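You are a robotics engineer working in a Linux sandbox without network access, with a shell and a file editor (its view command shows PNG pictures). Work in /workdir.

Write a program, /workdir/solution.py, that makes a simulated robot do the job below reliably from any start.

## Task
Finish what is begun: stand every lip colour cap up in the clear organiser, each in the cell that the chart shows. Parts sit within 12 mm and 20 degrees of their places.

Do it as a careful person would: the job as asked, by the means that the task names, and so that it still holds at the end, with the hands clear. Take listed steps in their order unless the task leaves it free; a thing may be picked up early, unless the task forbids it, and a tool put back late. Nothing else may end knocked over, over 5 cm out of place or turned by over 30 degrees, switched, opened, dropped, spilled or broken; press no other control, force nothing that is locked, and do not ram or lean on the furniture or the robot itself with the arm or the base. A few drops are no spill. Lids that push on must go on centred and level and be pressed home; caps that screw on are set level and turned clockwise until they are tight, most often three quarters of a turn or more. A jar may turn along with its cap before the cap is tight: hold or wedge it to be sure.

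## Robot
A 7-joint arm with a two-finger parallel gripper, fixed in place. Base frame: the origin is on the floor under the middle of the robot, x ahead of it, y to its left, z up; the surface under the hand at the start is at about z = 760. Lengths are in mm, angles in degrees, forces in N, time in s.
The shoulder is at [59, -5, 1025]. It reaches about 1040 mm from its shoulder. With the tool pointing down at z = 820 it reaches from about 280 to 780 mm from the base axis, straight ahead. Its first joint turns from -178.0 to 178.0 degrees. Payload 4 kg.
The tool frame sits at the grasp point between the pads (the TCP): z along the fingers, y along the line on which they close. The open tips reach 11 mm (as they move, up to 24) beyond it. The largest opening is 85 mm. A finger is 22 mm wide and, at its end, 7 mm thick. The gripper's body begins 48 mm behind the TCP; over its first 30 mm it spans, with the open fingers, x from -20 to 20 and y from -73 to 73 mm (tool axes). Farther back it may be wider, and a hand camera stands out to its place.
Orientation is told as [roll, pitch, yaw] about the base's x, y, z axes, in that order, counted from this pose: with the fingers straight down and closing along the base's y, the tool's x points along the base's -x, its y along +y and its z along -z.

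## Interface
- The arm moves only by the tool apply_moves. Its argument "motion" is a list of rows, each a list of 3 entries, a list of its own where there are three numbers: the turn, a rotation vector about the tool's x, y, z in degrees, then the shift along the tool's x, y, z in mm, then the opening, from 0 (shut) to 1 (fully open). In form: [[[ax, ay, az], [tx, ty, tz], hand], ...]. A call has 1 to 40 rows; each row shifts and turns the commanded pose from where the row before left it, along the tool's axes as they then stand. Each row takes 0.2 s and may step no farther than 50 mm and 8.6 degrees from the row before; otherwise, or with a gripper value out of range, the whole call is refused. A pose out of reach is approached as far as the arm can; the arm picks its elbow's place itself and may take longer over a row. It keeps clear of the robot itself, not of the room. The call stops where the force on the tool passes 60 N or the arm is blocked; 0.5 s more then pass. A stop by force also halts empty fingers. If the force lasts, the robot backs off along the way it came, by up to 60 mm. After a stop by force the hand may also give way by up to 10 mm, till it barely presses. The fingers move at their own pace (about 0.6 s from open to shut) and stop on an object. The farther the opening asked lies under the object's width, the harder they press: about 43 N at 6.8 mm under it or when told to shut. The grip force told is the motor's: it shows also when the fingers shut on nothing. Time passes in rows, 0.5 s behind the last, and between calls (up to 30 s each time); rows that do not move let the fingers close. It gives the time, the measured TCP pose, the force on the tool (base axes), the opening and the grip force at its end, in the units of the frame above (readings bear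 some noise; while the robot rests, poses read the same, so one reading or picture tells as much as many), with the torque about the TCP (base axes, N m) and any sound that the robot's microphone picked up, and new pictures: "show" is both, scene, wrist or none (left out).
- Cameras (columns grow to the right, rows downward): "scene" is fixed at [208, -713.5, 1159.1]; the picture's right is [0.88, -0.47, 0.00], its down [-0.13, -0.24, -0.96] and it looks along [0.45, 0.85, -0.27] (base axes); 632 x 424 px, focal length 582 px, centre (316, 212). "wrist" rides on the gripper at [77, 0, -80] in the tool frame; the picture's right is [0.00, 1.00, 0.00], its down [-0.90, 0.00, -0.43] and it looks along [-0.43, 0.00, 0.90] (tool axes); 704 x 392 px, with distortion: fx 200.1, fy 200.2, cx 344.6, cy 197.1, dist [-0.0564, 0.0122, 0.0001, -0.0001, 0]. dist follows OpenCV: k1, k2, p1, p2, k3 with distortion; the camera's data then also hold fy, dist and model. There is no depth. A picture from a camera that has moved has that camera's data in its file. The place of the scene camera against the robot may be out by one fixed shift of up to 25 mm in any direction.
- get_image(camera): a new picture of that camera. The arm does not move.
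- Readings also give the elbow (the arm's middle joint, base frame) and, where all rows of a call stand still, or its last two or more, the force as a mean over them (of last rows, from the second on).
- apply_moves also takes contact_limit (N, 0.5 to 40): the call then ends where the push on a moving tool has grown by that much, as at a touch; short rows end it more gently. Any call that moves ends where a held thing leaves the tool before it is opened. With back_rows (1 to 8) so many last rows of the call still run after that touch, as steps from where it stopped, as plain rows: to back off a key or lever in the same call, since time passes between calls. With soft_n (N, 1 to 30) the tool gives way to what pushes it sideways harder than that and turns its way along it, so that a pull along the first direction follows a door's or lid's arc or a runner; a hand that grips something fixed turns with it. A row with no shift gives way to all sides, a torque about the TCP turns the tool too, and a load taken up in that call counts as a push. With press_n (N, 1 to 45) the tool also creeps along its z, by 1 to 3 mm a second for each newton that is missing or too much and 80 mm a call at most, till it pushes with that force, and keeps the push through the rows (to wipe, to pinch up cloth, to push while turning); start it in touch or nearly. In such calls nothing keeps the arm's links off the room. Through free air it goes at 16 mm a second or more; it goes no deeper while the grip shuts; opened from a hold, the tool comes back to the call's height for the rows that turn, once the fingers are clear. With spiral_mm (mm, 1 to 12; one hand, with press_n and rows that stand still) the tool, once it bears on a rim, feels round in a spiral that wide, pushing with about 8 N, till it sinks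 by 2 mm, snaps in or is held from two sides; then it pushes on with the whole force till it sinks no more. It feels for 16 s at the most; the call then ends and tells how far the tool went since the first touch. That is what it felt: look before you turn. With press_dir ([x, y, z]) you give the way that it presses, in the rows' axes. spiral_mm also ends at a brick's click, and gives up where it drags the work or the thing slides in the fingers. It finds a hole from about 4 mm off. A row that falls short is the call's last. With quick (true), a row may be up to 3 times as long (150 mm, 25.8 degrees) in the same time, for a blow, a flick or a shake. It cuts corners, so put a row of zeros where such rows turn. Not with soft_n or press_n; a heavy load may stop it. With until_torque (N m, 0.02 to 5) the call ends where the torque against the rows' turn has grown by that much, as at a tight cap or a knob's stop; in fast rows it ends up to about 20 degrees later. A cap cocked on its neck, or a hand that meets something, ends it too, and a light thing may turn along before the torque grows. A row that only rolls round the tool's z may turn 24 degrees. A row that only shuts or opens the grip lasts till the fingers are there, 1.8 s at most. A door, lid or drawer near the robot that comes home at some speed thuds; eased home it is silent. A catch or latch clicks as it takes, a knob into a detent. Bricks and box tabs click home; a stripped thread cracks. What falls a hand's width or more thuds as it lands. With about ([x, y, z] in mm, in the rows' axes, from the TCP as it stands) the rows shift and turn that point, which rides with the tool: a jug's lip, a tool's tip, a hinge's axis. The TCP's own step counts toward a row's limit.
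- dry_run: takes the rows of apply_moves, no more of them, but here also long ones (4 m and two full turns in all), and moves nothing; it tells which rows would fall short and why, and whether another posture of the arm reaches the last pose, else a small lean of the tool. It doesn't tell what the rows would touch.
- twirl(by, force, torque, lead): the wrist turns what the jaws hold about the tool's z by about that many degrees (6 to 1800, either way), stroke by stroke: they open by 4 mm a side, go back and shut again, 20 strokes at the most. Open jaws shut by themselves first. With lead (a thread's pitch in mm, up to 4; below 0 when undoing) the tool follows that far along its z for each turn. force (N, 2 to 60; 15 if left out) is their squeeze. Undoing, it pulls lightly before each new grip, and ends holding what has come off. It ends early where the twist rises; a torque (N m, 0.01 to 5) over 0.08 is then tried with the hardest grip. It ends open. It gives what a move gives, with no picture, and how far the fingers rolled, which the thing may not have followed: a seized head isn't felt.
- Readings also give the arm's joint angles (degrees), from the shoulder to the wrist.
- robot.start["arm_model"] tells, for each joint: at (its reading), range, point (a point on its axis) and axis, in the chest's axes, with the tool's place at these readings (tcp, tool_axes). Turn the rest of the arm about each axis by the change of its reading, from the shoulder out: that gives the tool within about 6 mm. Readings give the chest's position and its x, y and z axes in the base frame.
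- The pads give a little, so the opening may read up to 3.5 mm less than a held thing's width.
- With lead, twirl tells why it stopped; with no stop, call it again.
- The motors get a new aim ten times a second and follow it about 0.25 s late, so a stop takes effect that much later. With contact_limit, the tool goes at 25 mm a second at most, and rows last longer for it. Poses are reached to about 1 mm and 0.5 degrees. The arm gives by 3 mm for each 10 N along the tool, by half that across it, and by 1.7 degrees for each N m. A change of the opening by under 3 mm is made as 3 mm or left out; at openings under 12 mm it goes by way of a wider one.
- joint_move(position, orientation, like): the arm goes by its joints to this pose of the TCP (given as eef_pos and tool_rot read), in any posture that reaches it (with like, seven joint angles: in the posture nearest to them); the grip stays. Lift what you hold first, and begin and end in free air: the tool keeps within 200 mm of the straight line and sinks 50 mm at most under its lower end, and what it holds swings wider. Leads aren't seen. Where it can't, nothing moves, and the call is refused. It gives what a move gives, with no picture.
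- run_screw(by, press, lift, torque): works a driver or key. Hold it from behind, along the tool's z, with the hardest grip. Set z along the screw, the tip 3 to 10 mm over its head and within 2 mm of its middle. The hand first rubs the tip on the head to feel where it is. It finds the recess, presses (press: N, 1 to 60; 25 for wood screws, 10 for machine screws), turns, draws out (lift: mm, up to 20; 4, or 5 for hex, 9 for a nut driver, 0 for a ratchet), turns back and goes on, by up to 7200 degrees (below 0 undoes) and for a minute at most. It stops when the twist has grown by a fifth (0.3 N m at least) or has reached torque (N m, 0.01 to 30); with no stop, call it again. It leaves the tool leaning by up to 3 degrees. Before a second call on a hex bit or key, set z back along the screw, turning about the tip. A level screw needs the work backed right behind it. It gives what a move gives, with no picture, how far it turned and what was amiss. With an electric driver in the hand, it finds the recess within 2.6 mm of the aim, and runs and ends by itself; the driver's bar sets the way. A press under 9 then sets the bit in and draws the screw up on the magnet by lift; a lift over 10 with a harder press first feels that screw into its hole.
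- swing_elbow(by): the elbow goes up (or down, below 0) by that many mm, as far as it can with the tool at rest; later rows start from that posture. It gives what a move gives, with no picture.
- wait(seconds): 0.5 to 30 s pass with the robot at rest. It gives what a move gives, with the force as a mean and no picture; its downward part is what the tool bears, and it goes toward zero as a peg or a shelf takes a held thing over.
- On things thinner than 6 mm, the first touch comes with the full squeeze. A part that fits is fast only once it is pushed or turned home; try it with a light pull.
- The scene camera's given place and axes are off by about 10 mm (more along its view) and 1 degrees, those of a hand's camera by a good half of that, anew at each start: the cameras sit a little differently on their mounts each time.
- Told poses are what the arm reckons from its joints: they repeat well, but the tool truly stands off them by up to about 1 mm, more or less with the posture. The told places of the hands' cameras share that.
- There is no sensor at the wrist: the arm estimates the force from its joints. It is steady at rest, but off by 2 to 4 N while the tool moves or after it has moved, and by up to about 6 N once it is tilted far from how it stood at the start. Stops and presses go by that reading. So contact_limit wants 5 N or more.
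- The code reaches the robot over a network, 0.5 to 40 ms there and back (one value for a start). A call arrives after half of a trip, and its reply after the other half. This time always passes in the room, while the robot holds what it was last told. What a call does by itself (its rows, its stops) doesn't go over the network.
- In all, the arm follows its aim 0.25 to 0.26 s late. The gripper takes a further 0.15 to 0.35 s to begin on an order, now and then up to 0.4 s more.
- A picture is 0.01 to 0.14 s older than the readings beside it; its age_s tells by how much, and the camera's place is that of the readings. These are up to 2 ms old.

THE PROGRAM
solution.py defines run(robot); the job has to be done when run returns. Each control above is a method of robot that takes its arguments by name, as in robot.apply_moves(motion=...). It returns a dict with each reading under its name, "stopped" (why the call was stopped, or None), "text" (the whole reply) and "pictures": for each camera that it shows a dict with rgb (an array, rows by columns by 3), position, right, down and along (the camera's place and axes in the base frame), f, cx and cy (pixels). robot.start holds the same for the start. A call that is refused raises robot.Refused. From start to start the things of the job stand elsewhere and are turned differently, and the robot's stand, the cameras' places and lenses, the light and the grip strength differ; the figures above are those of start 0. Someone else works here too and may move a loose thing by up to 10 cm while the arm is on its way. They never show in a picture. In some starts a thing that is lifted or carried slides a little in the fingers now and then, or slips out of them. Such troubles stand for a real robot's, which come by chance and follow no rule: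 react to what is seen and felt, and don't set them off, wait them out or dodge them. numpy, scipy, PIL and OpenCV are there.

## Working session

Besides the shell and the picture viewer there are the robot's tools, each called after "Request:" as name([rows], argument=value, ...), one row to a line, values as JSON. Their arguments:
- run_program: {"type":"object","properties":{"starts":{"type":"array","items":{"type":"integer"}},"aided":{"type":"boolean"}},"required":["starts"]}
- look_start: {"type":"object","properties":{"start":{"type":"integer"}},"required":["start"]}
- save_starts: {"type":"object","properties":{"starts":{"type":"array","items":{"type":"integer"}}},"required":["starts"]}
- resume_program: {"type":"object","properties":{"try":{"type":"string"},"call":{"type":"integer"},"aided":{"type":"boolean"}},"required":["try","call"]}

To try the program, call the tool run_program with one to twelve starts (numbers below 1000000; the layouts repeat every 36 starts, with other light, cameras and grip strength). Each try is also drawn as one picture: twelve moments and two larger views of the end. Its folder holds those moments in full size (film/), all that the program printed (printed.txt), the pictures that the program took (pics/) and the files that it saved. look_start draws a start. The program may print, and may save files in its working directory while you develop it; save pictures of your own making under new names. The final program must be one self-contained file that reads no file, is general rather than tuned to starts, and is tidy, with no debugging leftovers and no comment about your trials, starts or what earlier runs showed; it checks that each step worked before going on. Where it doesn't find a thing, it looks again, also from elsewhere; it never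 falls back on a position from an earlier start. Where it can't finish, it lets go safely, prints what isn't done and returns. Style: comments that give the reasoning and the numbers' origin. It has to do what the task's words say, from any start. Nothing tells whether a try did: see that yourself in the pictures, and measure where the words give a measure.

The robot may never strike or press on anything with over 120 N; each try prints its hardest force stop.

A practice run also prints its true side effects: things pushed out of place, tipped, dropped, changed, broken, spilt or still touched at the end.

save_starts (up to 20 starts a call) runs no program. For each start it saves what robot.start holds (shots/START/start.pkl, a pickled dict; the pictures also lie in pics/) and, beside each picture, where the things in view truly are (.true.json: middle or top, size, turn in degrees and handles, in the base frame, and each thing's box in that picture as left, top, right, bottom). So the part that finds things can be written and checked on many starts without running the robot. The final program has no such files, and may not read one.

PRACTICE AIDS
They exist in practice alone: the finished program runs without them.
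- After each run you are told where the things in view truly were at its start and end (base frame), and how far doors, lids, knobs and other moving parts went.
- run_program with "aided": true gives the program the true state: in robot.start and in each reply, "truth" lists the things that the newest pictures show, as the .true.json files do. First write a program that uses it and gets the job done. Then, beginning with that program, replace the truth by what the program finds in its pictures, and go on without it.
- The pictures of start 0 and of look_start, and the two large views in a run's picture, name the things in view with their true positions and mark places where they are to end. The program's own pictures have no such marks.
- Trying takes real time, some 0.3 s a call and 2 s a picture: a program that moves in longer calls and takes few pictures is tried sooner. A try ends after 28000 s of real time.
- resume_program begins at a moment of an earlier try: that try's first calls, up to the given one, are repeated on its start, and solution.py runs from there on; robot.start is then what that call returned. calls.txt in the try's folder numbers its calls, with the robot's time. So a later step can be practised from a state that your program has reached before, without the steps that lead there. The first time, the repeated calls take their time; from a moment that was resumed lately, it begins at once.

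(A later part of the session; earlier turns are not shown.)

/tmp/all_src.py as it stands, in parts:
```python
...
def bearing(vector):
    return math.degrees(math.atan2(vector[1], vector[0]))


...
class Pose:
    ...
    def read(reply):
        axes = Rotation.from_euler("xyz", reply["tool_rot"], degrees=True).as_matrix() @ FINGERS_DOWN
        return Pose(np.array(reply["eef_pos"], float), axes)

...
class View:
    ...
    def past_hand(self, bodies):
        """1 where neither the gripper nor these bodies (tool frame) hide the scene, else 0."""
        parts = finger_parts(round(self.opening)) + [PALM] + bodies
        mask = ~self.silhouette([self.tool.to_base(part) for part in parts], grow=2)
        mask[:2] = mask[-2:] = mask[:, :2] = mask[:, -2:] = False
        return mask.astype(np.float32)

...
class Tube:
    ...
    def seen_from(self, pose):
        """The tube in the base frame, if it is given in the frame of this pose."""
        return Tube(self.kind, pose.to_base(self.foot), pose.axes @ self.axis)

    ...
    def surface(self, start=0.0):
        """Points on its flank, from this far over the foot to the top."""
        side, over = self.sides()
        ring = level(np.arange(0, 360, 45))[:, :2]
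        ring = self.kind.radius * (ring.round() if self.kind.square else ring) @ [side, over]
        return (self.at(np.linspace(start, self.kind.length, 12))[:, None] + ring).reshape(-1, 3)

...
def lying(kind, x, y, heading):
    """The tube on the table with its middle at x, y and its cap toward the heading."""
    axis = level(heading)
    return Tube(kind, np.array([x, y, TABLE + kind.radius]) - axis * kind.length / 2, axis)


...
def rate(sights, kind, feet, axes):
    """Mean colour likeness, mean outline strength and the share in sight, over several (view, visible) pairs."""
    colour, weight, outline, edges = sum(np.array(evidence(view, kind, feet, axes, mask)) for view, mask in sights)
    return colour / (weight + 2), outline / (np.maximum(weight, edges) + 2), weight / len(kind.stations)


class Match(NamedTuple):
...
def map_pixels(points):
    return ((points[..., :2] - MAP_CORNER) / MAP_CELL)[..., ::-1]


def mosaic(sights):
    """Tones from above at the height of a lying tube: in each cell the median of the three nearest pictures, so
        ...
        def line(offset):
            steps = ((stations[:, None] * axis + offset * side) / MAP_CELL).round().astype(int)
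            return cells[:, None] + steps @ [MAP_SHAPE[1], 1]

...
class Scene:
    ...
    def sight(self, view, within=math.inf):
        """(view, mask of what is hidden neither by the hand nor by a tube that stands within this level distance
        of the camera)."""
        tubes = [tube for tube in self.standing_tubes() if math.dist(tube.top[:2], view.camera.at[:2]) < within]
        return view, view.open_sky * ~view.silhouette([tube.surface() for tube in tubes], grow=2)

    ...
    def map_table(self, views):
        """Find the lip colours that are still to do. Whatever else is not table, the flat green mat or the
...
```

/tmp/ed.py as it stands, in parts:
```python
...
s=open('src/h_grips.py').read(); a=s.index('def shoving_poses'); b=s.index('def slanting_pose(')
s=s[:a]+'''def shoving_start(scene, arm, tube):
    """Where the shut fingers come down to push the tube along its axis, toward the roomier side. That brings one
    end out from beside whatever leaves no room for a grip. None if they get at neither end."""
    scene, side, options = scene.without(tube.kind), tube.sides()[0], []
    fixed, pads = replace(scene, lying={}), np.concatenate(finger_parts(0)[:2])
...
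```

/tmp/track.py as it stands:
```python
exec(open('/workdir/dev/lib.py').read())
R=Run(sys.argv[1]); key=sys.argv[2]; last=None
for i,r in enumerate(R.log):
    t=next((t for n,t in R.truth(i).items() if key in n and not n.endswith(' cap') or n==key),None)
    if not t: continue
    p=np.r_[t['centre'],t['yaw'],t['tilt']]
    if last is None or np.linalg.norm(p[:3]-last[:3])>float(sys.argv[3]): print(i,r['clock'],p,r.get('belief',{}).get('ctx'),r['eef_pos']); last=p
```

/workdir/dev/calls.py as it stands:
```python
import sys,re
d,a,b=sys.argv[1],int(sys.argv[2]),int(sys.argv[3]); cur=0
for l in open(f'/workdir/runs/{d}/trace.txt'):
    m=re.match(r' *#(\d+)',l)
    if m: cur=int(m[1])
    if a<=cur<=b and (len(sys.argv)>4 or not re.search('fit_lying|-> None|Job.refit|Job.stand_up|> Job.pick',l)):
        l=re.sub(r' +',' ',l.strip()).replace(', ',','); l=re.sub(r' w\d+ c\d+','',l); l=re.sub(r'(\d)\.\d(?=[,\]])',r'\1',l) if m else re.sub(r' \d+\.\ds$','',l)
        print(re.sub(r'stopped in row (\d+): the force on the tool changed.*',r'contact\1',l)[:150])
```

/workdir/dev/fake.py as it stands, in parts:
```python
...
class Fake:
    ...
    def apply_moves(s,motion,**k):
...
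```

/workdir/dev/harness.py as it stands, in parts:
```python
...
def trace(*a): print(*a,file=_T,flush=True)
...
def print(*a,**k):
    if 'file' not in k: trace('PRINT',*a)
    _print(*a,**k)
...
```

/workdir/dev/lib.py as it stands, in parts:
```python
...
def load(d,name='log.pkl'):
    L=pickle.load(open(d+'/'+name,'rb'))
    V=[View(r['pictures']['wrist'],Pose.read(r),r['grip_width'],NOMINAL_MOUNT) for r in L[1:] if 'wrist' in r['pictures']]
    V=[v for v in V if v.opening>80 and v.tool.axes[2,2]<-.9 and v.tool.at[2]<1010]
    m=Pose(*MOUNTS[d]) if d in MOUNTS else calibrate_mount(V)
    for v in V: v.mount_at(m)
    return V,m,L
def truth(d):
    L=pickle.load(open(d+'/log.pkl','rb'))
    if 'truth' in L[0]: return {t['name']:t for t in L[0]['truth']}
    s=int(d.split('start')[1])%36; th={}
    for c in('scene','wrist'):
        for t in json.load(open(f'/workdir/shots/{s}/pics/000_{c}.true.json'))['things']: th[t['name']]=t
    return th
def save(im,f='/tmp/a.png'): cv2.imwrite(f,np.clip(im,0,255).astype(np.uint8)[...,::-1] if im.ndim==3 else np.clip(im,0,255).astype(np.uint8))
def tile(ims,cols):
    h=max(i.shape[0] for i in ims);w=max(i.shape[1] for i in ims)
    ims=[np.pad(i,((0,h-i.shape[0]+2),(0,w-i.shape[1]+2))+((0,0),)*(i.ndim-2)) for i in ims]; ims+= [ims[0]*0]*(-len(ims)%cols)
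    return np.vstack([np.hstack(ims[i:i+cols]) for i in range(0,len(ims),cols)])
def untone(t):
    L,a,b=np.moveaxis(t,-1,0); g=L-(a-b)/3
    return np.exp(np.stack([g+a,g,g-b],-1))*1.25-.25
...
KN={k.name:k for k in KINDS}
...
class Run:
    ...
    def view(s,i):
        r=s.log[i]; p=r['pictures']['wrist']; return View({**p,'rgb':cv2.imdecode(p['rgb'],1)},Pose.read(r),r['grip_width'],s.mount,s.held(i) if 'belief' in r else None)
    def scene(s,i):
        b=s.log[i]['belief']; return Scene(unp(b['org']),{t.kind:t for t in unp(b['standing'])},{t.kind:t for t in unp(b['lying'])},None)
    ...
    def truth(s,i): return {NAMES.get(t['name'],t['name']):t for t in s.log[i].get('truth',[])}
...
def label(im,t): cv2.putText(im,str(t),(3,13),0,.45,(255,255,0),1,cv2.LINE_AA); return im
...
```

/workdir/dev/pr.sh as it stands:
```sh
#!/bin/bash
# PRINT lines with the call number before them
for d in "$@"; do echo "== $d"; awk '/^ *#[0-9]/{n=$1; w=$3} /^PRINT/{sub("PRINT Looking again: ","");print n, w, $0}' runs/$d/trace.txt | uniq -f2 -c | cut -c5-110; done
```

View /workdir/runs/021_start166/film.png

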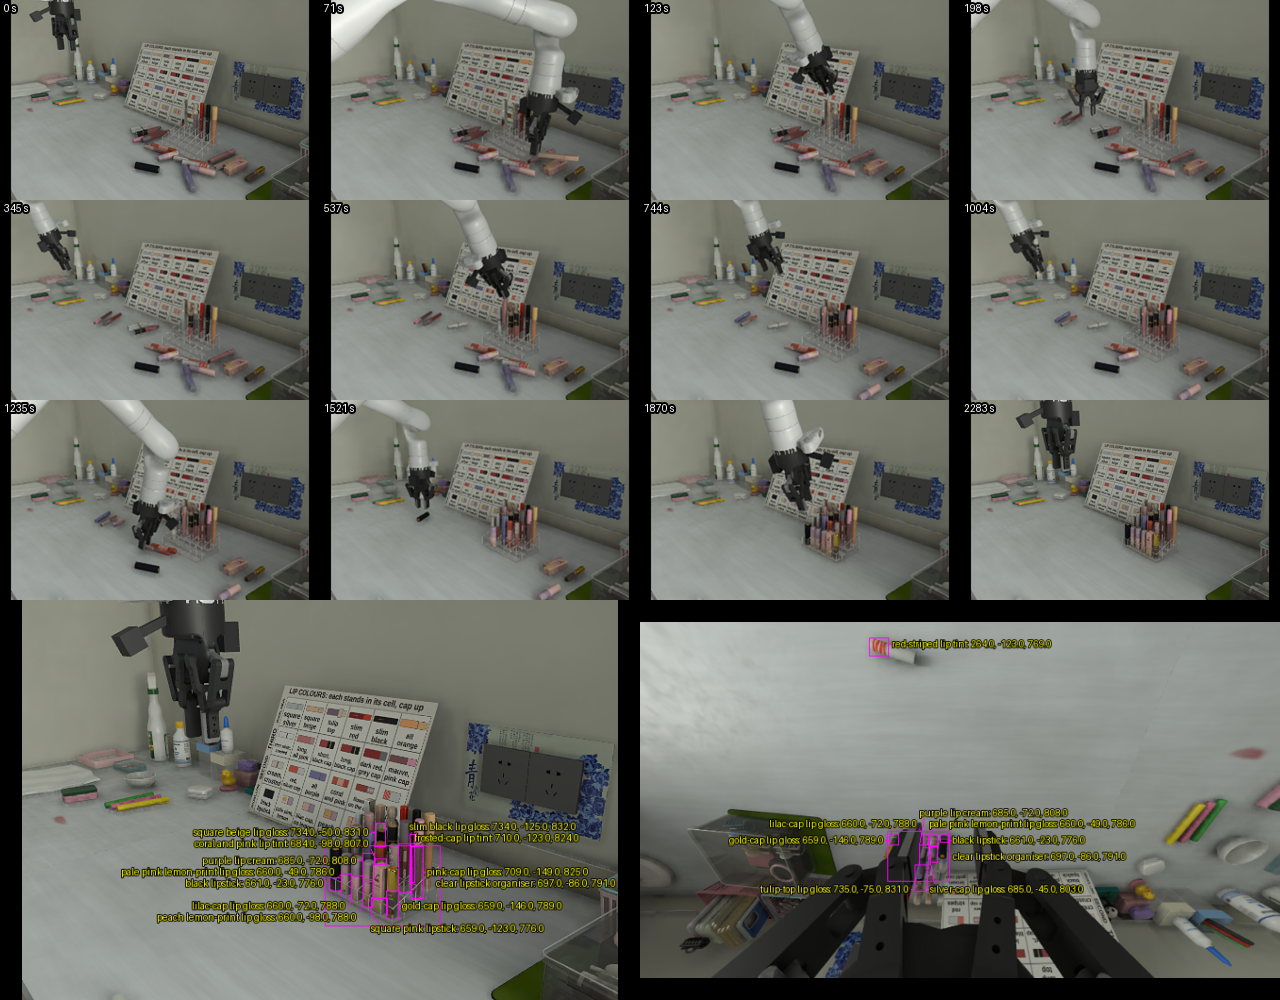

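```bash
cd /workdir && export OMP_NUM_THREADS=1; python /tmp/track.py 021_start169 "peach, lemon" 12 | sed -n 4,60p | cut -c1-140; cat > /tmp/n.py <<'EOF'
exec(open('/workdir/dev/lib.py').read())
R=Run('021_start169')
for i in (471,472,473,474): print(i,[(n[:14],t['centre'],t['tilt']) for n,t in R.truth(i).items() if 'organ' in n or 'peach' in n or 'lilac' in n or 'coral' in n or 'long' in n])
ims=[]
for i in [p for p in R.pics if 455<p<570]:
    if R.log[i]['belief']['ctx'][-1] in('Job.insert','Job.take'): ims.append(label(cv2.resize(R.view(i).rgb.astype(np.uint8),None,fx=.8,fy=.8),i))
save(tile(ims[:8],2))
EOF
python /tmp/n.py;  python dev/calls.py 021_start169 476 600 | grep -v "^#\|Route" | cut -c1-120
```

```text
454 1146.1 [580. -16. 848. -26.  91.] ['Job.lay_down'] [585.2, -5.1, 862.7]
455 1149.3 [572.  96. 838.  42.  89.] ['Job.lay_down'] [564.4, 104.9, 853.8]
456 1152.4 [540. 216. 839. 111.  90.] ['Job.lay_down'] [529.3, 212.1, 854.6]
457 1154.2 [660. 264. 791. 111.  90.] ['Job.lay_down'] [649.4, 260.0, 806.9]
458 1156.1 [661. 264. 769. 112.  90.] ['Job.lay_down'] [650.2, 259.7, 784.5]
468 1179.5 [651. 260. 782. 106.  47.] ['Job.advance', 'Job.take'] [615.1, 246.1, 826.6]
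469 1181.0 [651. 260. 807. 106.  47.] ['Job.advance', 'Job.insert'] [615.3, 246.5, 851.7]
470 1184.1 [652. 220. 810. 144.  43.] ['Job.advance', 'Job.insert'] [614.6, 218.5, 855.9]
471 1187.2 [ 647.  135.  833. -147.   45.] ['Job.advance', 'Job.insert'] [603.5, 137.9, 871.9]
472 1190.4 [622.   2. 869. -97.  42.] ['Job.advance', 'Job.insert'] [577.9, 3.2, 907.5]
473 1191.6 [692.   2. 843. -97.  42.] ['Job.advance', 'Job.insert'] [647.6, 3.3, 881.4]
474 1196.4 [622.   1. 868. -97.  42.] ['Job.lay_down'] [577.4, 3.0, 906.6]
475 1199.7 [ 660.  134.  834. -147.   44.] ['Job.lay_down'] [615.8, 137.5, 873.0]
476 1202.7 [678. 225. 813. 144.  42.] ['Job.lay_down'] [640.7, 223.5, 858.0]
477 1205.7 [690. 275. 806. 107.  48.] ['Job.lay_down'] [653.6, 261.2, 850.5]
478 1207.2 [660. 265. 774. 111.  76.] ['Job.lay_down'] [616.1, 247.5, 804.0]
480 1210.5 [662. 265. 819. 112.  90.] ['Job.lay_down'] [617.0, 247.0, 841.1]
481 1211.8 [646. 310. 830. 115.  90.] ['Job.lay_down'] [602.3, 289.7, 851.5]
482 1213.1 [647. 309. 781. 115.  90.] ['Job.lay_down'] [602.7, 288.7, 802.6]
483 1215.0 [648. 311. 769. 116.  90.] ['Job.lay_down'] [603.9, 289.8, 790.5]
525 1314.7 [647. 312. 815. 117.  90.] ['Job.advance', 'Job.take'] [603.2, 290.7, 827.2]
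526 1317.0 [648. 312. 899. 117.  90.] ['Job.advance', 'Job.insert'] [603.4, 290.4, 911.9]
527 1320.2 [679. 347. 855. 157.  69.] ['Job.advance', 'Job.insert'] [647.0, 318.1, 881.0]
528 1323.3 [ 708.  320.  837. -135.   36.] ['Job.advance', 'Job.insert'] [688.0, 299.9, 877.9]
529 1326.5 [734. 239. 859. -90.   1.] ['Job.advance', 'Job.insert'] [722.0, 239.7, 907.5]
530 1327.7 [800. 260. 834. -90.   1.] ['Job.advance', 'Job.insert'] [787.9, 260.4, 883.1]
531 1332.9 [734. 239. 859. -90.   1.] ['Job.lay_down'] [721.7, 238.9, 908.3]
532 1336.1 [ 702.  324.  836. -135.   38.] ['Job.lay_down'] [683.5, 301.9, 876.7]
533 1339.1 [675. 345. 855. 157.  71.] ['Job.lay_down'] [642.9, 315.3, 880.4]
534 1342.2 [646. 296. 899. 115.  91.] ['Job.lay_down'] [601.4, 275.1, 910.8]
535 1343.7 [647. 295. 792. 115.  91.] ['Job.lay_down'] [601.9, 275.4, 803.4]
536 1345.6 [647. 295. 770. 115.  91.] ['Job.lay_down'] [602.1, 275.0, 781.7]
567 1419.2 [647. 296. 814. 116.  90.] ['Job.advance', 'Job.take'] [602.7, 275.1, 826.4]
568 1421.9 [594. 256. 786.  96.  12.] ['Job.advance', 'Job.insert'] [602.9, 275.3, 851.5]
471 [('clear lipstick', [697.0, 14.0, 791.0], 0), ('lilac cap, no ', [612.0, -127.0, 769.0], 90), ('peach, lemon', [647.0, 135.0, 833.0], 45), ('coral and pink', [684.0, 1.0, 807.0], 0), ('long, all pink', [711.0, 52.0, 823.0], 0)]
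472 [('clear lipstick', [697.0, 14.0, 791.0], 0), ('lilac cap, no ', [612.0, -127.0, 769.0], 90), ('peach, lemon', [622.0, 2.0, 869.0], 42), ('coral and pink', [684.0, 1.0, 807.0], 0), ('long, all pink', [711.0, 52.0, 823.0], 0)]
473 [('clear lipstick', [724.0, 12.0, 791.0], 0), ('lilac cap, no ', [612.0, -127.0, 769.0], 90), ('peach, lemon', [692.0, 2.0, 843.0], 42), ('coral and pink', [716.0, -2.0, 807.0], 13), ('long, all pink', [735.0, 52.0, 823.0], 3)]
474 [('clear lipstick', [725.0, 12.0, 791.0], 0), ('lilac cap, no ', [612.0, -127.0, 769.0], 90), ('peach, lemon', [622.0, 1.0, 868.0], 42), ('coral and pink', [716.0, -2.0, 807.0], 13), ('long, all pink', [733.0, 52.0, 823.0], 0)]
free_spot -> P[602.5 289.4 781. ][ -0.4 62.2 -154.7]
> Job.survey
Scene.locate -> (0.62,P[725.9 -11.6 760. ][-180. 0. -174.3])
PRINT Looking again: the organiser is not in sight.
> Job.survey
Scene.locate -> (0.65,P[726.2 -12.5 760. ][-180. 0. -174.7])
PRINT Looking again: the organiser is not in sight.
> Job.survey
Scene.locate -> (0.77,P[837.5 275.9 760. ][-180. 0. -177.7])
> Job.advance peach,lemon
standing_grip -> G(P[603.6 290.9 781.5][ 0. 62. -154.6] w26.0 room3.0 cost0.0)
>> Job.aim <peach,lemon [636.6 306.6 769. ] h-154.6 z0.00> G(P[603.6 290.9 781.5][ 0. 62. -154.6] w26.0 room3.0 cost0.0)
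standing_grip -> G(P[603.6 290.1 781.5][ -0. 62. -154.4] w26.0 room3.0 cost0.0)
Job.aim -> (<peach,lemon [636.5 305.9 769. ] h-154.4 z0.00>,G(P[603.6 290.1 781.5][ -0. 62. -154.4] w26.0 room3.0 cost0.
has_rival -> False
>> Job.take <peach,lemon [636.5 305.9 769. ] h-154.4 z0.00> G(P[603.6 290.1 781.5][ -0. 62. -154.4] w26.0 room3.0 cost0.
>> Job.insert
seating -> (0.50,0.00)
Scene.locate -> (0.49,P[838.9 272.4 760. ][-180. 0. 179.6])
Scene.locate -> (0.73,P[827.5 289.9 760. ][-180. 0. -179.])
PRINT Looking again: the organiser is no longer where it was.
> Job.lay_down
free_spot -> P[601.7 274.9 781.3][ 0.6 62.1 -154.9]
> Job.survey
Scene.locate -> (0.63,P[726.2 -12.4 760. ][ 180. 0. -174.9])
PRINT Looking again: the organiser is not in sight.
> Job.survey
Scene.locate -> (0.77,P[830.7 200.4 760. ][ 180. 0. -179.4])
> Job.advance peach,lemon
standing_grip -> G(P[602. 275.5 781.5][ 0. 62. -154.6] w26.0 room3.0 cost0.0)
>> Job.aim <peach,lemon [635. 291.2 769. ] h-154.6 z0.00> G(P[602. 275.5 781.5][ 0. 62. -154.6] w26.0 room3.0 cost0.0)
standing_grip -> G(P[602.5 274.7 781.5][ 0. 62. -154.] w26.0 room3.0 cost0.0)
Job.aim -> (<peach,lemon [635.3 290.7 769. ] h-154.0 z0.00>,G(P[602.5 274.7 781.5][ 0. 62. -154.] w26.0 room3.0 cost0.0)
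has_rival -> False
>> Job.take <peach,lemon [635.3 290.7 769. ] h-154.0 z0.00> G(P[602.5 274.7 781.5][ 0. 62. -154.] w26.0 room3.0 cost0.0)
>> Job.insert
seating -> (0.50,0.00)
PRINT Looking again: peach,lemon slipped out of the fingers.
> Job.survey
Scene.locate -> (0.67,P[826.1 284.7 760. ][-180. 0. -178.8])
PRINT Looking again: the organiser is not in sight.
> Job.survey
Scene.locate -> (0.99,P[723.3 13.3 760. ][ 180. 0. -173.9])
> Job.search_cells peach,lemon
>> Job.inspect
Scene.locate -> (1.23,P[724.9 12.9 760. ][ 180. 0. -174.8])
Scene.locate -> (1.23,P[724.9 12.9 760. ][ 180. 0. -174.8])
Job.inspect -> (.,.,.)
Scene.find_upright -> (<peach,lemon [693.3 -3.4 798.5] h-32.0 z1.00>,0.29,0.71,3.17)
Scene.find_upright -> (<peach,lemon [680.9 20.1 798.4] h166.6 z1.00>,0.23,0.69,3.17)
Scene.find_upright -> (<peach,lemon [693.3 -3.4 798.5] h-32.0 z1.00>,0.29,0.71,3.17)
Scene.find_upright -> (<peach,lemon [695.9 -26.3 798.4] h60.0 z1.00>,0.32,0.70,3.17)
Scene.find_upright -> (<peach,lemon [701.5 -45. 797.6] h47.7 z0.96>,0.40,0.61,3.17)
PRINT Looking again: peach,lemon is not in sight.
> Job.survey
```

View /tmp/a.png

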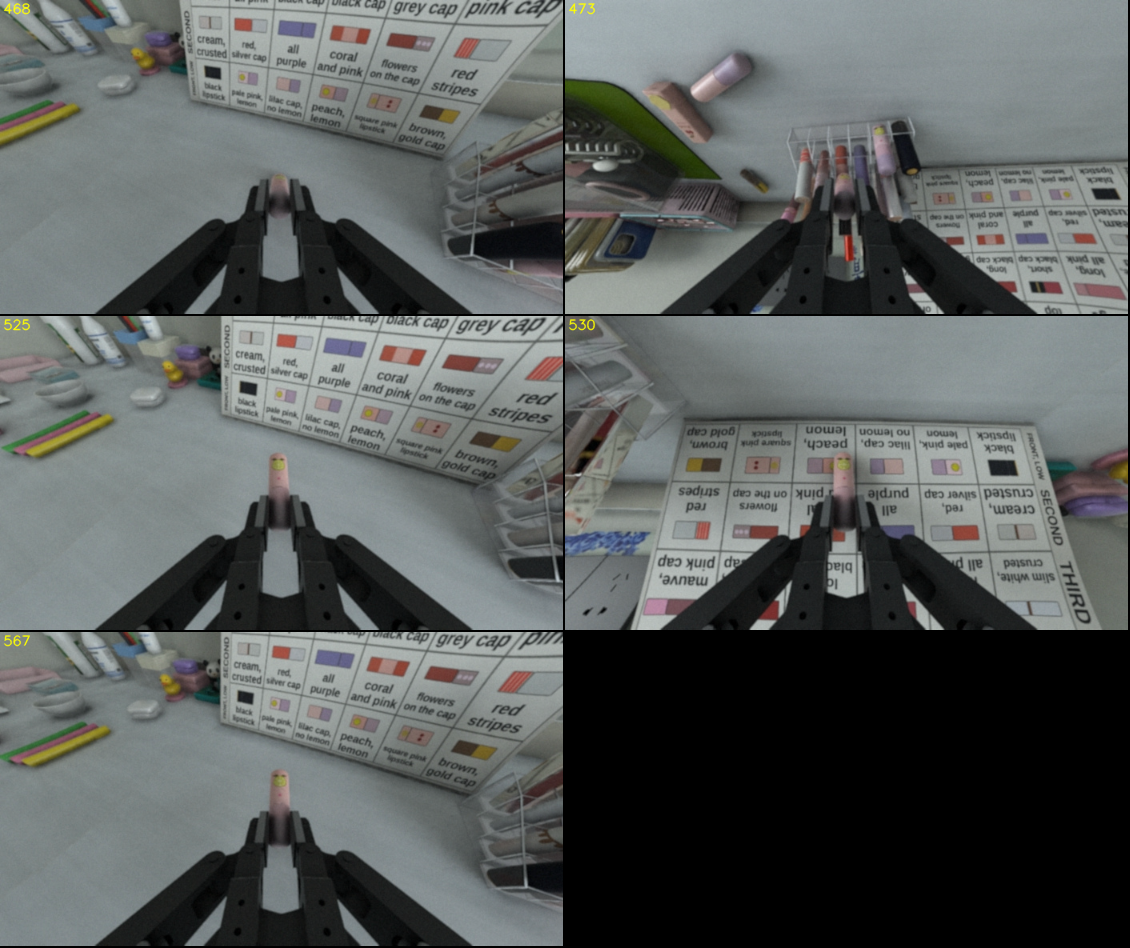

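```bash
cd /workdir && cat dev/turned.py; cat > /tmp/roll.py <<'EOF'
exec(open('/workdir/dev/lib.py').read())
for d in sorted(glob.glob('/workdir/runs/02[01]_*')+glob.glob('/workdir/runs/016_*')):
    try: R=Run(d)
    except Exception as e: continue
    last={}; ev={}
    for i,r in enumerate(R.log):
        held=r.get('belief',{}).get('held'); hn=held[1] if held else None
        for n,t in R.truth(i).items():
            if n not in KN: continue
            p=np.array(t['centre']); low=p[2]<775 and t['tilt']>80
            if n in last and last[n][2] and low and n!=hn and math.dist(p[:2],last[n][1][:2])>3 and last[n][3]!=n:
                if n in ev and i-ev[n][-1][1]<4: ev[n][-1][1]=i; ev[n][-1][3]=p
                else: ev.setdefault(n,[]).append([i,i,last[n][1],p,last[n][0]])
            last[n]=(i,p,low,hn)
    for n,es in ev.items():
        for a,b,p,q,li in es:
            if math.dist(p[:2],q[:2])>70:
                c=R.log[a]['call']; print(d[-12:],n[:12].ljust(12),li,a,b,p[:2],q[:2],int(math.dist(p[:2],q[:2])),R.log[a].get('belief',{}).get('ctx',[''])[-1][4:],'g%.0f->%.0f'%(R.log[a-1]['grip_width'],R.log[a]['grip_width']),'z%.0f'%R.log[a]['eef_pos'][2])
EOF
OMP_NUM_THREADS=1 python /tmp/roll.py
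```

```text
exec(open('/workdir/dev/lib.py').read())
def measure(view):
    tube, length, side = view.held.seen_from(view.tool), view.held.kind.length, view.tool.axes[:, 1]
    sights = [(view, view.past_hand([view.held.surface(length - 30)]))]
    def poses(guesses):
        droop, skew = np.tan(np.radians(guesses)).T
        axes = unit(tube.axis + np.outer(droop, np.cross(side, tube.axis)) + np.outer(skew, side))
        return tube.at(length - 8) - (length - 8) * axes, axes
    un = fit(sights, tube.kind, poses, itertools.product((-3,0,3),(-1.5,0,1.5)), (0, 0), rounds=1)
    best = fit(sights, tube.kind, poses, itertools.product(range(-39, 40, 3), range(-14, 15, 2)), (1.5, 1), pull=0.004)
    return math.dist(best.tube.foot, tube.foot), best.score-un.score, best.outline-un.outline, best.colour-un.colour
out=[]
for d in sys.argv[2:]:
    R=Run(d)
    for i,nm,a,r in R.ev:
        if nm=='turned_in_hand' and R.held(i):
            v=R.view(i); h=v.held; row=[measure(v)]
            for deg in (8,-8,15,-15):
                ax=turn('y',deg)@h.axis; L=h.kind.length-8; v.held=Tube(h.kind,h.at(L)-L*ax,ax); row.append(measure(v))
            out.append((d,i,h.kind.name,v.tool.axes[2,2]<-.7,np.array(row)))
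pickle.dump(out,open(sys.argv[1],'wb'))
s/016_start0 long, black  140 170 170 [744. 152.] [643. 355.] 226 aim g38->85 z827
/016_start13 red stripes  377 378 380 [631. -46.] [547. -73.] 88 take g17->17 z787
/016_start20 red stripes  368 369 371 [680. -96.] [ 424. -127.] 257 take g20->15 z786
020_start111 cream, crust 60 61 62 [683. 181.] [682. 256.] 75 take g20->52 z828
020_start114 cream, crust 75 76 77 [683. 131.] [699. 250.] 120 take g20->52 z829
020_start117 cream, crust 65 66 67 [683. 181.] [696. 269.] 88 take g19->51 z829
020_start117 short, black 103 104 105 [670. 107.] [684. 177.] 71 take g25->17 z786
020_start118 cream, crust 66 67 67 [683. 181.] [694. 270.] 89 take g18->50 z828
020_start118 red stripes  242 243 244 [ 631. -145.] [ 558. -159.] 74 take g16->16 z785
020_start122 red stripes  212 213 215 [ 630. -146.] [ 555. -160.] 76 take g20->15 z784
021_start145 red stripes  285 286 287 [681. -95.] [ 566. -119.] 117 take g19->15 z786
021_start160 cream, crust 269 270 271 [699. 225.] [739. 126.] 106 take g25->17 z782
021_start162 red stripes  274 275 277 [681. -46.] [586. -74.] 99 take g18->18 z785
021_start165 red stripes  273 274 275 [ 631. -146.] [ 543. -152.] 88 take g18->15 z785
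021_start166 red stripes  267 268 270 [ 630. -196.] [ 264. -123.] 373 take g18->15 z786
021_start169 cream, crust 110 111 111 [683. 235.] [693. 315.] 80 take g18->50 z830
021_start170 red stripes  306 307 307 [631. -95.] [ 541. -124.] 94 take g18->15 z787
```

```bash
cd /workdir && cp solution.py /tmp/solution_dev.py && cat > solution.py <<'EOF'
def show(r,tag):
    print(tag,r['clock'],r['grip_width'],r['gripper_force'],[(t['name'][:8],t['centre'],t['yaw']) for t in r.get('truth',[]) if t['name'] in('red-striped lip tint','silver-cap lip gloss','lilac-cap lip gloss')])
def run(robot):
    show(robot.start,'start')
    z=[0,0,0]
    r=robot.apply_moves(motion=[[z,z,14.7/85]],show='wrist'); show(r,'soft')
    r=robot.apply_moves(motion=[[z,z,0]],show='wrist'); show(r,'shut')
    r=robot.wait(seconds=2); show(robot.get_image(camera='wrist'),'later')
EOF
```

```text
(no output)
```

Request:
resume_program(try="021_start166", call=267, aided=true)

```text
start 166: the program crashed; ended at 710 s after 4 calls; force stops 0; side effects: lip silvercap/cap is still touched; picture: runs/022_start166/film.png
truly, at the start (base frame, mm): clear lipstick organiser middle [697.0, -86.0, 791.0], turned -91.0 degrees; black lipstick middle [504.0, -78.0, 770.0], turned -152.0 degrees; pale pink lemon-print lip gloss middle [611.0, -91.0, 769.0], turned 76.0 degrees; lilac-cap lip gloss middle [619.0, -217.0, 769.0], turned 22.0 degrees; peach lemon-print lip gloss middle [698.0, -241.0, 769.0], turned -97.0 degrees; square pink lipstick middle [671.0, -257.0, 771.0], turned -98.0 degrees; gold-cap lip gloss middle [693.0, -310.0, 768.0], turned -91.0 degrees; crusted cream lip oil middle [683.0, 131.0, 768.0], turned 81.0 degrees; silver-cap lip gloss middle [638.0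, -168.0, 768.0], turned 24.0 degrees; purple lip cream middle [557.0, -217.0, 768.0], turned -34.0 degrees; coral and pink lip tint middle [620.0, -35.0, 768.0], turned -161.0 degrees; flower-cap lip gloss middle [606.0, -49.0, 767.0], turned 15.0 degrees; red-striped lip tint middle [631.0, -196.0, 769.0], turned 24.0 degrees; crusted white lip tint middle [687.0, 112.0, 766.0], turned 82.0 degrees; clear pink lip gloss middle [709.0, -194.0, 768.0], turned -96.0 degrees; short pink black-cap lip gloss middle [672.0, 74.0, 768.0], turned 83.0 degrees
truly, at the end (base frame, mm): clear lipstick organiser middle [697.0, -86.0, 791.0], turned -91.0 degrees; black lipstick middle [504.0, -78.0, 770.0], turned -152.0 degrees; pale pink lemon-print lip gloss middle [611.0, -91.0, 769.0], turned 77.0 degrees; lilac-cap lip gloss middle [601.0, -311.0, 769.0], turned 88.0 degrees; peach lemon-print lip gloss middle [698.0, -241.0, 769.0], turned -97.0 degrees; square pink lipstick middle [671.0, -257.0, 771.0], turned -98.0 degrees; gold-cap lip gloss middle [693.0, -310.0, 768.0], turned -91.0 degrees; crusted cream lip oil middle [688.0, 154.0, 768.0], turned -102.0 degrees; silver-cap lip gloss middle [634.0, -170.0, 768.0], turned 21.0 degrees; purple lip cream middle [631.0, 328.0, 769.0], turned 118.0 degrees; coral and pink lip tint middle [620.0, -35.0, 768.0], turned -161.0 degrees; flower-cap lip gloss middle [606.0, -48.0, 767.0], turned 16.0 degrees; crusted white lip tint middle [713.0, -23.0, 813.0], turned -20.0 degrees; clear pink lip gloss middle [710.0, -48.0, 823.0], turned -85.0 degrees; short pink black-cap lip gloss middle [712.0, -74.0, 806.0], turned -86.0 degrees; long red black-cap lip gloss middle [710.0, -98.0, 813.0], turned -74.0 degrees
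start 705.3 17.7 0.0 [('lilac-ca', [601.0, -311.0, 769.0], 88.0), ('silver-c', [638.0, -168.0, 768.0], 26.0), ('red-stri', [630.0, -196.0, 769.0], 24.0)]
soft 706.5 15.1 1.7 [('lilac-ca', [601.0, -311.0, 769.0], 88.0), ('silver-c', [634.0, -170.0, 768.0], 21.0), ('red-stri', [519.0, -229.0, 769.0], 16.0)]
shut 707.6 15.1 41.4 [('lilac-ca', [601.0, -311.0, 769.0], 88.0), ('silver-c', [634.0, -170.0, 768.0], 21.0), ('red-stri', [436.0, -253.0, 769.0], -164.0)]
Traceback (most recent call last):
  File "solution.py", line 8, in run
    r=robot.wait(seconds=2); show(robot.get_image(camera='wrist'),'later')
                             ~~~~^^^^^^^^^^^^^^^^^^^^^^^^^^^^^^^^^^^^^^^^^
  File "solution.py", line 2, in show
    print(tag,r['clock'],r['grip_width'],r['gripper_force'],[(t['name'][:8],t['centre'],t['yaw']) for t in r.get('truth',[]) if t['name'] in('red-striped lip tint','silver-cap lip gloss','lilac-cap lip gloss')])
              ~^^^^^^^^^
KeyError: 'clock'
```

```bash
cd /workdir && cat > /tmp/exp.py <<'EOF'
def show(r,tag):
    print(tag,r['clock'],r['grip_width'],r['gripper_force'],[(t['name'][:8],t['centre'],t['yaw']) for t in r.get('truth',[]) if t['name'] in('red-striped lip tint','silver-cap lip gloss','clear lipstick organiser')])
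def run(robot):
    z=[0,0,0]
    r=robot.apply_moves(motion=[[[0,0,-TW/2],z,18/85]]*2+[[z,z,18/85],[z,z,15/85],[z,z,0]],show='wrist'); show(r,'shut')
    r=robot.apply_moves(motion=[[z,[0,0,-22],0]]*2+[[z,z,0]]*20,show='wrist'); show(r,'later')
EOF
(echo TW=5; cat /tmp/exp.py) > solution.py
```

```text
(no output)
```

Request:
resume_program(try="021_start166", call=267, aided=true)

```text
start 166: the program ran to its end; ended at 712 s after 2 calls; force stops 0; side effects: lip silvercap/cap is still touched; picture: runs/023_start166/film.png
truly, at the start (base frame, mm): clear lipstick organiser middle [697.0, -86.0, 791.0], turned -91.0 degrees; black lipstick middle [504.0, -78.0, 770.0], turned -152.0 degrees; pale pink lemon-print lip gloss middle [611.0, -91.0, 769.0], turned 76.0 degrees; lilac-cap lip gloss middle [619.0, -217.0, 769.0], turned 22.0 degrees; peach lemon-print lip gloss middle [698.0, -241.0, 769.0], turned -97.0 degrees; square pink lipstick middle [671.0, -257.0, 771.0], turned -98.0 degrees; gold-cap lip gloss middle [693.0, -310.0, 768.0], turned -91.0 degrees; crusted cream lip oil middle [683.0, 131.0, 768.0], turned 81.0 degrees; silver-cap lip gloss middle [638.0, -168.0, 768.0], turned 24.0 degrees; purple lip cream middle [557.0, -217.0, 768.0], turned -34.0 degrees; coral and pink lip tint middle [620.0, -35.0, 768.0], turned -161.0 degrees; flower-cap lip gloss middle [606.0, -49.0, 767.0], turned 15.0 degrees; red-striped lip tint middle [631.0, -196.0, 769.0], turned 24.0 degrees; crusted white lip tint middle [687.0, 112.0, 766.0], turned 82.0 degrees; clear pink lip gloss middle [709.0, -194.0, 768.0], turned -96.0 degrees; short pink black-cap lip gloss middle [672.0, 74.0, 768.0], turned 83.0 degrees
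truly, at the end (base frame, mm): clear lipstick organiser middle [697.0, -86.0, 791.0], turned -91.0 degrees; black lipstick middle [504.0, -78.0, 770.0], turned -152.0 degrees; pale pink lemon-print lip gloss middle [611.0, -90.0, 769.0], turned 79.0 degrees; lilac-cap lip gloss middle [601.0, -311.0, 769.0], turned 88.0 degrees; peach lemon-print lip gloss middle [698.0, -241.0, 769.0], turned -97.0 degrees; square pink lipstick middle [671.0, -257.0, 771.0], turned -98.0 degrees; gold-cap lip gloss middle [693.0, -310.0, 768.0], turned -91.0 degrees; crusted cream lip oil middle [688.0, 154.0, 768.0], turned -102.0 degrees; silver-cap lip gloss middle [642.0, -176.0, 810.0], turned 27.0 degrees; purple lip cream middle [631.0, 328.0, 769.0], turned 118.0 degrees; coral and pink lip tint middle [622.0, -34.0, 768.0], turned -161.0 degrees; flower-cap lip gloss middle [606.0, -48.0, 767.0], turned 16.0 degrees; red-striped lip tint middle [630.0, -196.0, 769.0], turned 24.0 degrees; crusted white lip tint middle [713.0, -23.0, 813.0], turned -20.0 degrees; clear pink lip gloss middle [710.0, -48.0, 823.0], turned -85.0 degrees; short pink black-cap lip gloss middle [712.0, -74.0, 806.0], turned -86.0 degrees
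shut 707.2 15.1 43.1 [('clear li', [697.0, -86.0, 791.0], -91.0), ('silver-c', [638.0, -168.0, 768.0], 27.0), ('red-stri', [630.0, -196.0, 769.0], 24.0)]
later 712.1 15.1 43.1 [('clear li', [697.0, -86.0, 791.0], -91.0), ('silver-c', [642.0, -176.0, 810.0], 27.0), ('red-stri', [630.0, -196.0, 769.0], 24.0)]
```

```bash
cd /workdir && cat > dev/droop.py <<'EOF'
exec(open('/workdir/dev/lib.py').read())
out=[]
for d in sorted(glob.glob('/workdir/runs/02[01]_*')+glob.glob('/workdir/runs/016_*'))[int(sys.argv[1])::2]:
    try: R=Run(d)
    except Exception as e: continue
    for i,nm,a,r in R.ev:
        if nm=='turned_in_hand' and R.held(i):
            v=R.view(i); h=v.held; tube=h.seen_from(v.tool); L=h.kind.length
            t=R.truth(i).get(h.kind.name); 
            sights=[(v,v.past_hand([h.surface(L-30)]))]
            un=[x[0] for x in rate(sights,h.kind,tube.foot[None],tube.axis[None])]
            out.append((d[-12:],i,h.kind.name,v.tool.axes[2,2]<-.7,t and t['tilt']-tube.lean,un,r is not None))
pickle.dump(out,open('/tmp/droop%s.pkl'%sys.argv[1],'wb'))
EOF
export OMP_NUM_THREADS=1; python dev/droop.py 0 & python dev/droop.py 1; wait; cat > /tmp/n.py <<'EOF'
import pickle,numpy as np,collections
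np.set_printoptions(suppress=True,precision=2)
o=pickle.load(open('/tmp/droop0.pkl','rb'))+pickle.load(open('/tmp/droop1.pkl','rb'))
print(len(o),sum(r[4] is None for r in o))
for r in o:
    if r[6] or r[4] is not None and abs(r[4])>4: print(r[0],r[1],r[2][:14],'cell' if r[3] else 'table',r[4] and round(r[4]),np.array(r[5]),r[6])
g=collections.defaultdict(list)
for r in o:
    if not r[6] and (r[4] is None or abs(r[4])<=4): g[r[2],r[3]].append(r[5]+[r[5][0]+.35*r[5][1]])
for k in sorted({k for k,_ in g}): print(k[:16].ljust(16),*['%s %s'%(np.min(g[k,c],0)[[0,1,3]],np.median(g[k,c],0)[[0,1,3]]) for c in (False,True)])
EOF
python /tmp/n.py
```

```text
1183 251
s/016_start0 240 long, all pink table 0 [0.81 0.96 0.71] True
s/016_start0 250 long, all pink table 0 [0.75 1.26 0.7 ] True
/016_start13 544 flowers on the table 0 [0.58 0.69 0.66] True
/016_start13 552 flowers on the table 0 [0.62 0.57 0.66] True
/016_start13 560 flowers on the table 0 [0.57 0.69 0.66] True
/016_start13 568 flowers on the table 0 [0.55 0.68 0.66] True
/016_start13 576 flowers on the table 0 [0.64 0.44 0.66] True
/016_start13 584 flowers on the table 0 [0.61 0.58 0.66] True
/016_start13 592 flowers on the table 0 [0.63 0.41 0.66] True
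/016_start13 600 flowers on the table 0 [0.53 0.75 0.66] True
/016_start13 608 flowers on the table -1 [0.68 0.37 0.66] True
/016_start13 616 flowers on the table 0 [0.52 0.83 0.66] True
/016_start13 624 flowers on the table 0 [0.43 1.37 0.66] True
/016_start13 634 flowers on the table 0 [0.48 0.97 0.66] True
/016_start20 271 dark red, grey table None [0.44 0.33 0.72] True
/016_start20 300 mauve, pink ca cell None [0.8  1.24 0.74] True
020_start114 198 long, all pink cell 1 [0.84 0.65 0.7 ] True
021_start161 166 long, all pink table 0 [0.88 0.73 0.71] True
021_start169 468 peach, lemon table -43 [0.1  0.31 0.57] False
021_start169 708 square pink li cell 6 [0.62 0.38 0.58] True
021_start169 978 mauve, pink ca cell None [0.44 0.49 0.74] True
016_start105 446 flowers on the cell 0 [0.72 1.4  0.66] True
020_start110 358 flowers on the cell 1 [0.4  0.72 0.66] True
020_start113 244 mauve, pink ca table None [0.73 0.99 0.74] True
020_start113 418 flowers on the cell 0 [0.73 1.36 0.66] True
020_start113 435 flowers on the cell 0 [0.7  1.28 0.66] True
020_start119 248 mauve, pink ca table None [0.78 1.02 0.74] True
020_start119 261 mauve, pink ca cell None [0.76 1.01 0.74] True
020_start119 273 mauve, pink ca table None [0.76 0.98 0.74] True
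021_start152 294 long, all pink table 0 [0.85 0.55 0.7 ] True
021_start152 347 mauve, pink ca table None [0.78 0.87 0.74] True
021_start152 555 flowers on the cell 0 [0.69 1.49 0.66] True
021_start160 243 long, all pink cell 2 [0.83 0.59 0.7 ] True
021_start160 287 mauve, pink ca table None [0.77 1.01 0.74] True
021_start160 297 mauve, pink ca table None [0.76 1.08 0.74] True
021_start170 185 long, all pink table -1 [0.85 0.64 0.7 ] True
021_start170 195 long, all pink table -1 [0.81 0.59 0.71] True
all purple       [0.77 0.55 1.08] [0.86 1.2  1.28] [0.76 0.72 1.1 ] [0.85 1.07 1.22]
black lipstick   [0.65 1.3  1.11] [0.76 1.68 1.35] [0.56 1.08 1.02] [0.72 1.5  1.23]
brown, gold cap  [0.7  0.49 0.91] [0.76 1.26 1.21] [0.58 0.77 0.92] [0.68 1.04 1.03]
coral and pink   [0.67 1.02 1.09] [0.82 1.25 1.26] [0.74 0.99 1.18] [0.81 1.26 1.26]
cream, crusted   [0.82 0.55 1.06] [0.87 0.92 1.18] [0.78 0.71 1.1 ] [0.86 1.01 1.21]
dark red, grey c [0.45 0.59 0.77] [0.63 0.91 0.92] [0.37 0.59 0.6 ] [0.54 1.01 0.86]
flowers on the c [0.54 0.59 0.87] [0.8  1.25 1.23] [0.68 0.51 0.9 ] [0.76 1.28 1.18]
lilac cap, no le [0.75 0.63 1.09] [0.83 1.12 1.24] [0.78 0.99 1.13] [0.81 1.4  1.3 ]
long, all pink   [0.74 0.52 1.02] [0.86 0.77 1.14] [0.74 0.55 0.97] [0.8  0.69 1.04]
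long, black cap  [0.45 0.61 0.69] [0.68 0.75 0.94] [0.35 0.71 0.64] [0.49 0.83 0.79]
mauve, pink cap  [0.71 0.68 0.96] [0.77 0.97 1.12] [0.58 0.83 0.9 ] [0.7  1.2  1.13]
pale pink, lemon [0.48 0.5  0.72] [0.63 0.76 0.88] [0.47 0.91 0.87] [0.63 1.1  1.  ]
peach, lemon     [0.5  0.74 0.87] [0.72 1.09 1.11] [0.61 1.04 1.02] [0.74 1.3  1.2 ]
red stripes      [0.5  0.62 0.84] [0.6  0.99 0.95] [0.51 0.83 0.8 ] [0.59 1.11 0.97]
red, silver cap  [0.63 0.43 0.8 ] [0.73 0.63 0.95] [0.4  0.61 0.71] [0.59 0.78 0.87]
short, black cap [0.55 0.6  0.78] [0.66 0.74 0.92] [0.45 0.6  0.7 ] [0.55 0.74 0.81]
slim white, crus [0.83 0.6  1.08] [0.88 0.84 1.18] [0.8  0.75 1.13] [0.86 1.05 1.23]
square beige     [0.79 0.54 1.09] [0.86 0.87 1.17] [0.8  0.6  1.12] [0.88 0.92 1.2 ]
square pink lips [0.54 0.79 0.85] [0.67 0.94 1.  ] [0.51 0.56 0.82] [0.71 0.87 1.  ]
```

```bash
cd /workdir && cat > /tmp/n.py <<'EOF'
exec(open('/workdir/dev/lib.py').read())
MAP_CORNER, MAP_SHAPE = np.array([30.0, -660.0]), (640, 960)
ims=[]
for d,i in (('021_start166',288),('020_start114',7),('021_start145',7),('020_start110',7),('020_start118',7),('021_start162',7)):
    R=Run(d); V=[R.view(j) for j in [p for p in R.pics if p<=i][-7:]]
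    t=mosaic([(v,v.open_sky) for v in V]); im=(untone(t)*140*t.any(-1)[...,None]).clip(0,255).astype(np.uint8)[::-1,::-1].copy()
    for x in (150,300,450): r=640-int((x-30)/1.5); im[r,::4]=(255,255,0)
    ims.append(label(cv2.resize(im,None,fx=.66,fy=.66,interpolation=cv2.INTER_AREA),d))
save(tile(ims,2))
EOF
OMP_NUM_THREADS=1 python /tmp/n.py; for d in runs/02[01]_*; do grep -m1 "Scene.locate" $d/trace.txt | cut -c1-60; done | awk '{print $3,$4}' | tr '\n' ' '
```

```text
(1.54, P[721.8 (1.63, P[696.1 (1.67, P[696. (1.36, P[477.3 (1.63, P[734.4 (1.68, P[696. (1.56, P[696.3 (1.62, P[712.5 (1.61, P[695.8 (1.53, P[696.2 (1.55, P[745.4 (1.59, P[696. (1.56, P[696.1 (1.67, P[696.8 (1.51, P[696.7 (1.60, P[746.1 (1.63, P[707.5 (1.62, P[696.1 (1.58, P[695.7 (1.61, P[707.8 (1.56, P[696.4 (1.56, P[740.6 
```

View /tmp/a.png

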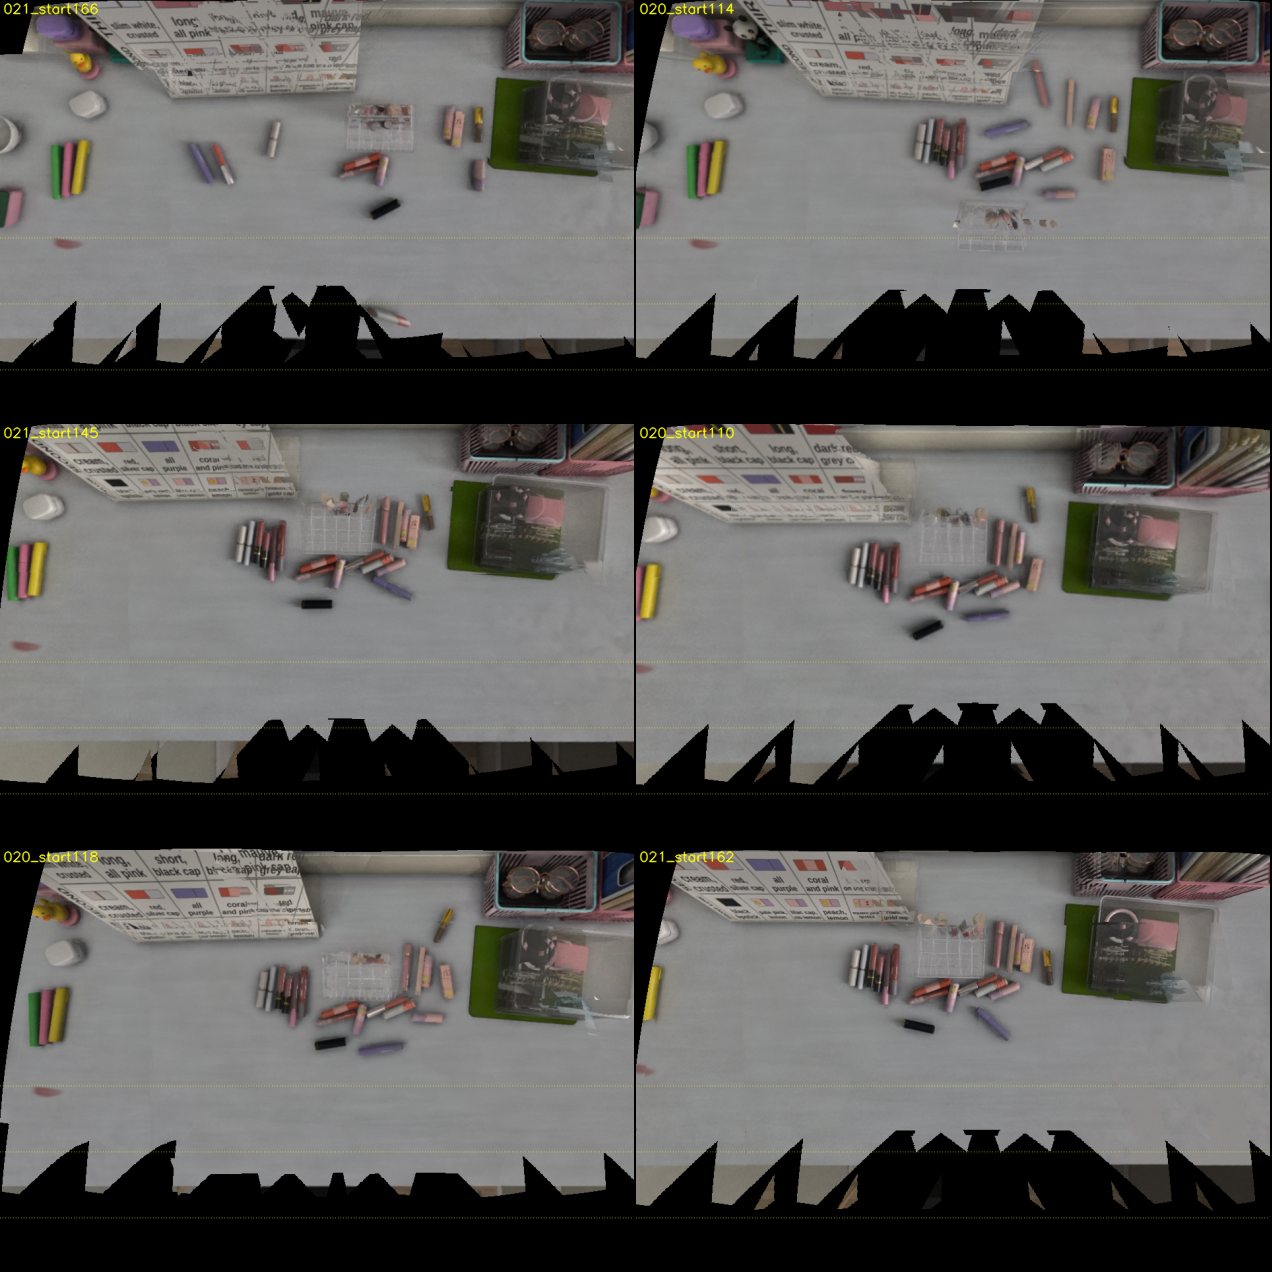

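```bash
cd /workdir && bash dev/pr.sh 021_start145 021_start160 021_start161 020_start110 | grep -v hemmed; cat > /tmp/n.py <<'EOF'
exec(open('/workdir/dev/lib.py').read())
import re
ims=[]
for d in ('021_start145','021_start160','021_start161','020_start110'):
    R=Run(d); n=0
    for l in open(R.d+'/trace.txt'):
        m=re.match(r' *#(\d+)',l)
        if m: n=int(m[1])
        if 'out of reach' in l: break
    S=R.scene(n); k=KN['cream, crusted']; t=S.lying[k]
    tr=next(R.truth(i)[k.name] for i in range(n,0,-1) if k.name in R.truth(i))
    print(d,n,t.middle,bearing(t.axis),tr['centre'],tr['yaw'])
    ends=[i for i,nm,a,r in R.ev if nm=='Job.survey' and i<=n]; i=ends[-1]
    V=[R.view(j) for j in [p for p in R.pics if p<=i][-7:]]; S0=R.scene(i); S0.map_table(V)
    tones=mosaic([S0.sight(v) for v in V]); im=(untone(tones)*140).clip(0,255).astype(np.uint8); im[abs(S0.furniture)<2]=(255,0,0)
    cv2.line(im,*[tuple(map_pixels(p).astype(int).tolist()) for p in (t.foot,t.top)],(0,255,0),1)
    ims.append(label(cv2.resize(im[130:430,250:650][::-1,::-1],None,fx=1.5,fy=1.5),d))
save(tile(ims,2))
EOF
OMP_NUM_THREADS=1 python /tmp/n.py
```

```text
== 021_start145
  1 #210 w938 dark red, grey cap slipped out of the fingers.
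  1 #297 w1284 red stripes is no longer where it was.
  1 #322 w1386 cream, crusted is out of reach.
  1 #388 w1589 coral and pink slipped out of the fingers.
  1 #640 w2388 PRINT All lip colours stand in their cells.
== 021_start160
  1 #399 w1629 cream, crusted is out of reach.
  1 #708 w2592 PRINT All lip colours stand in their cells.
== 021_start161
  1 #273 w1146 cream, crusted is out of reach.
  1 #592 w2205 PRINT All lip colours stand in their cells.
== 020_start110
  1 #258 w948 cream, crusted is out of reach.
  1 #334 w1221 flowers on the cap is no longer where it was.
  1 #580 w2145 PRINT All lip colours stand in their cells.
021_start145 322 [825.81 365.45 768.  ] -85.60000000000001 [740.0, 253.0, 768.0] 79.0
021_start160 399 [898.52 101.19 768.  ] -92.4 [739.0, 126.0, 768.0] 111.0
021_start161 273 [788.15 495.62 768.  ] -92.40000000000002 [691.0, 348.0, 768.0] 84.0
020_start110 258 [773.1 535.2 768. ] -90.40000000000002 [691.0, 346.0, 768.0] 84.0
```

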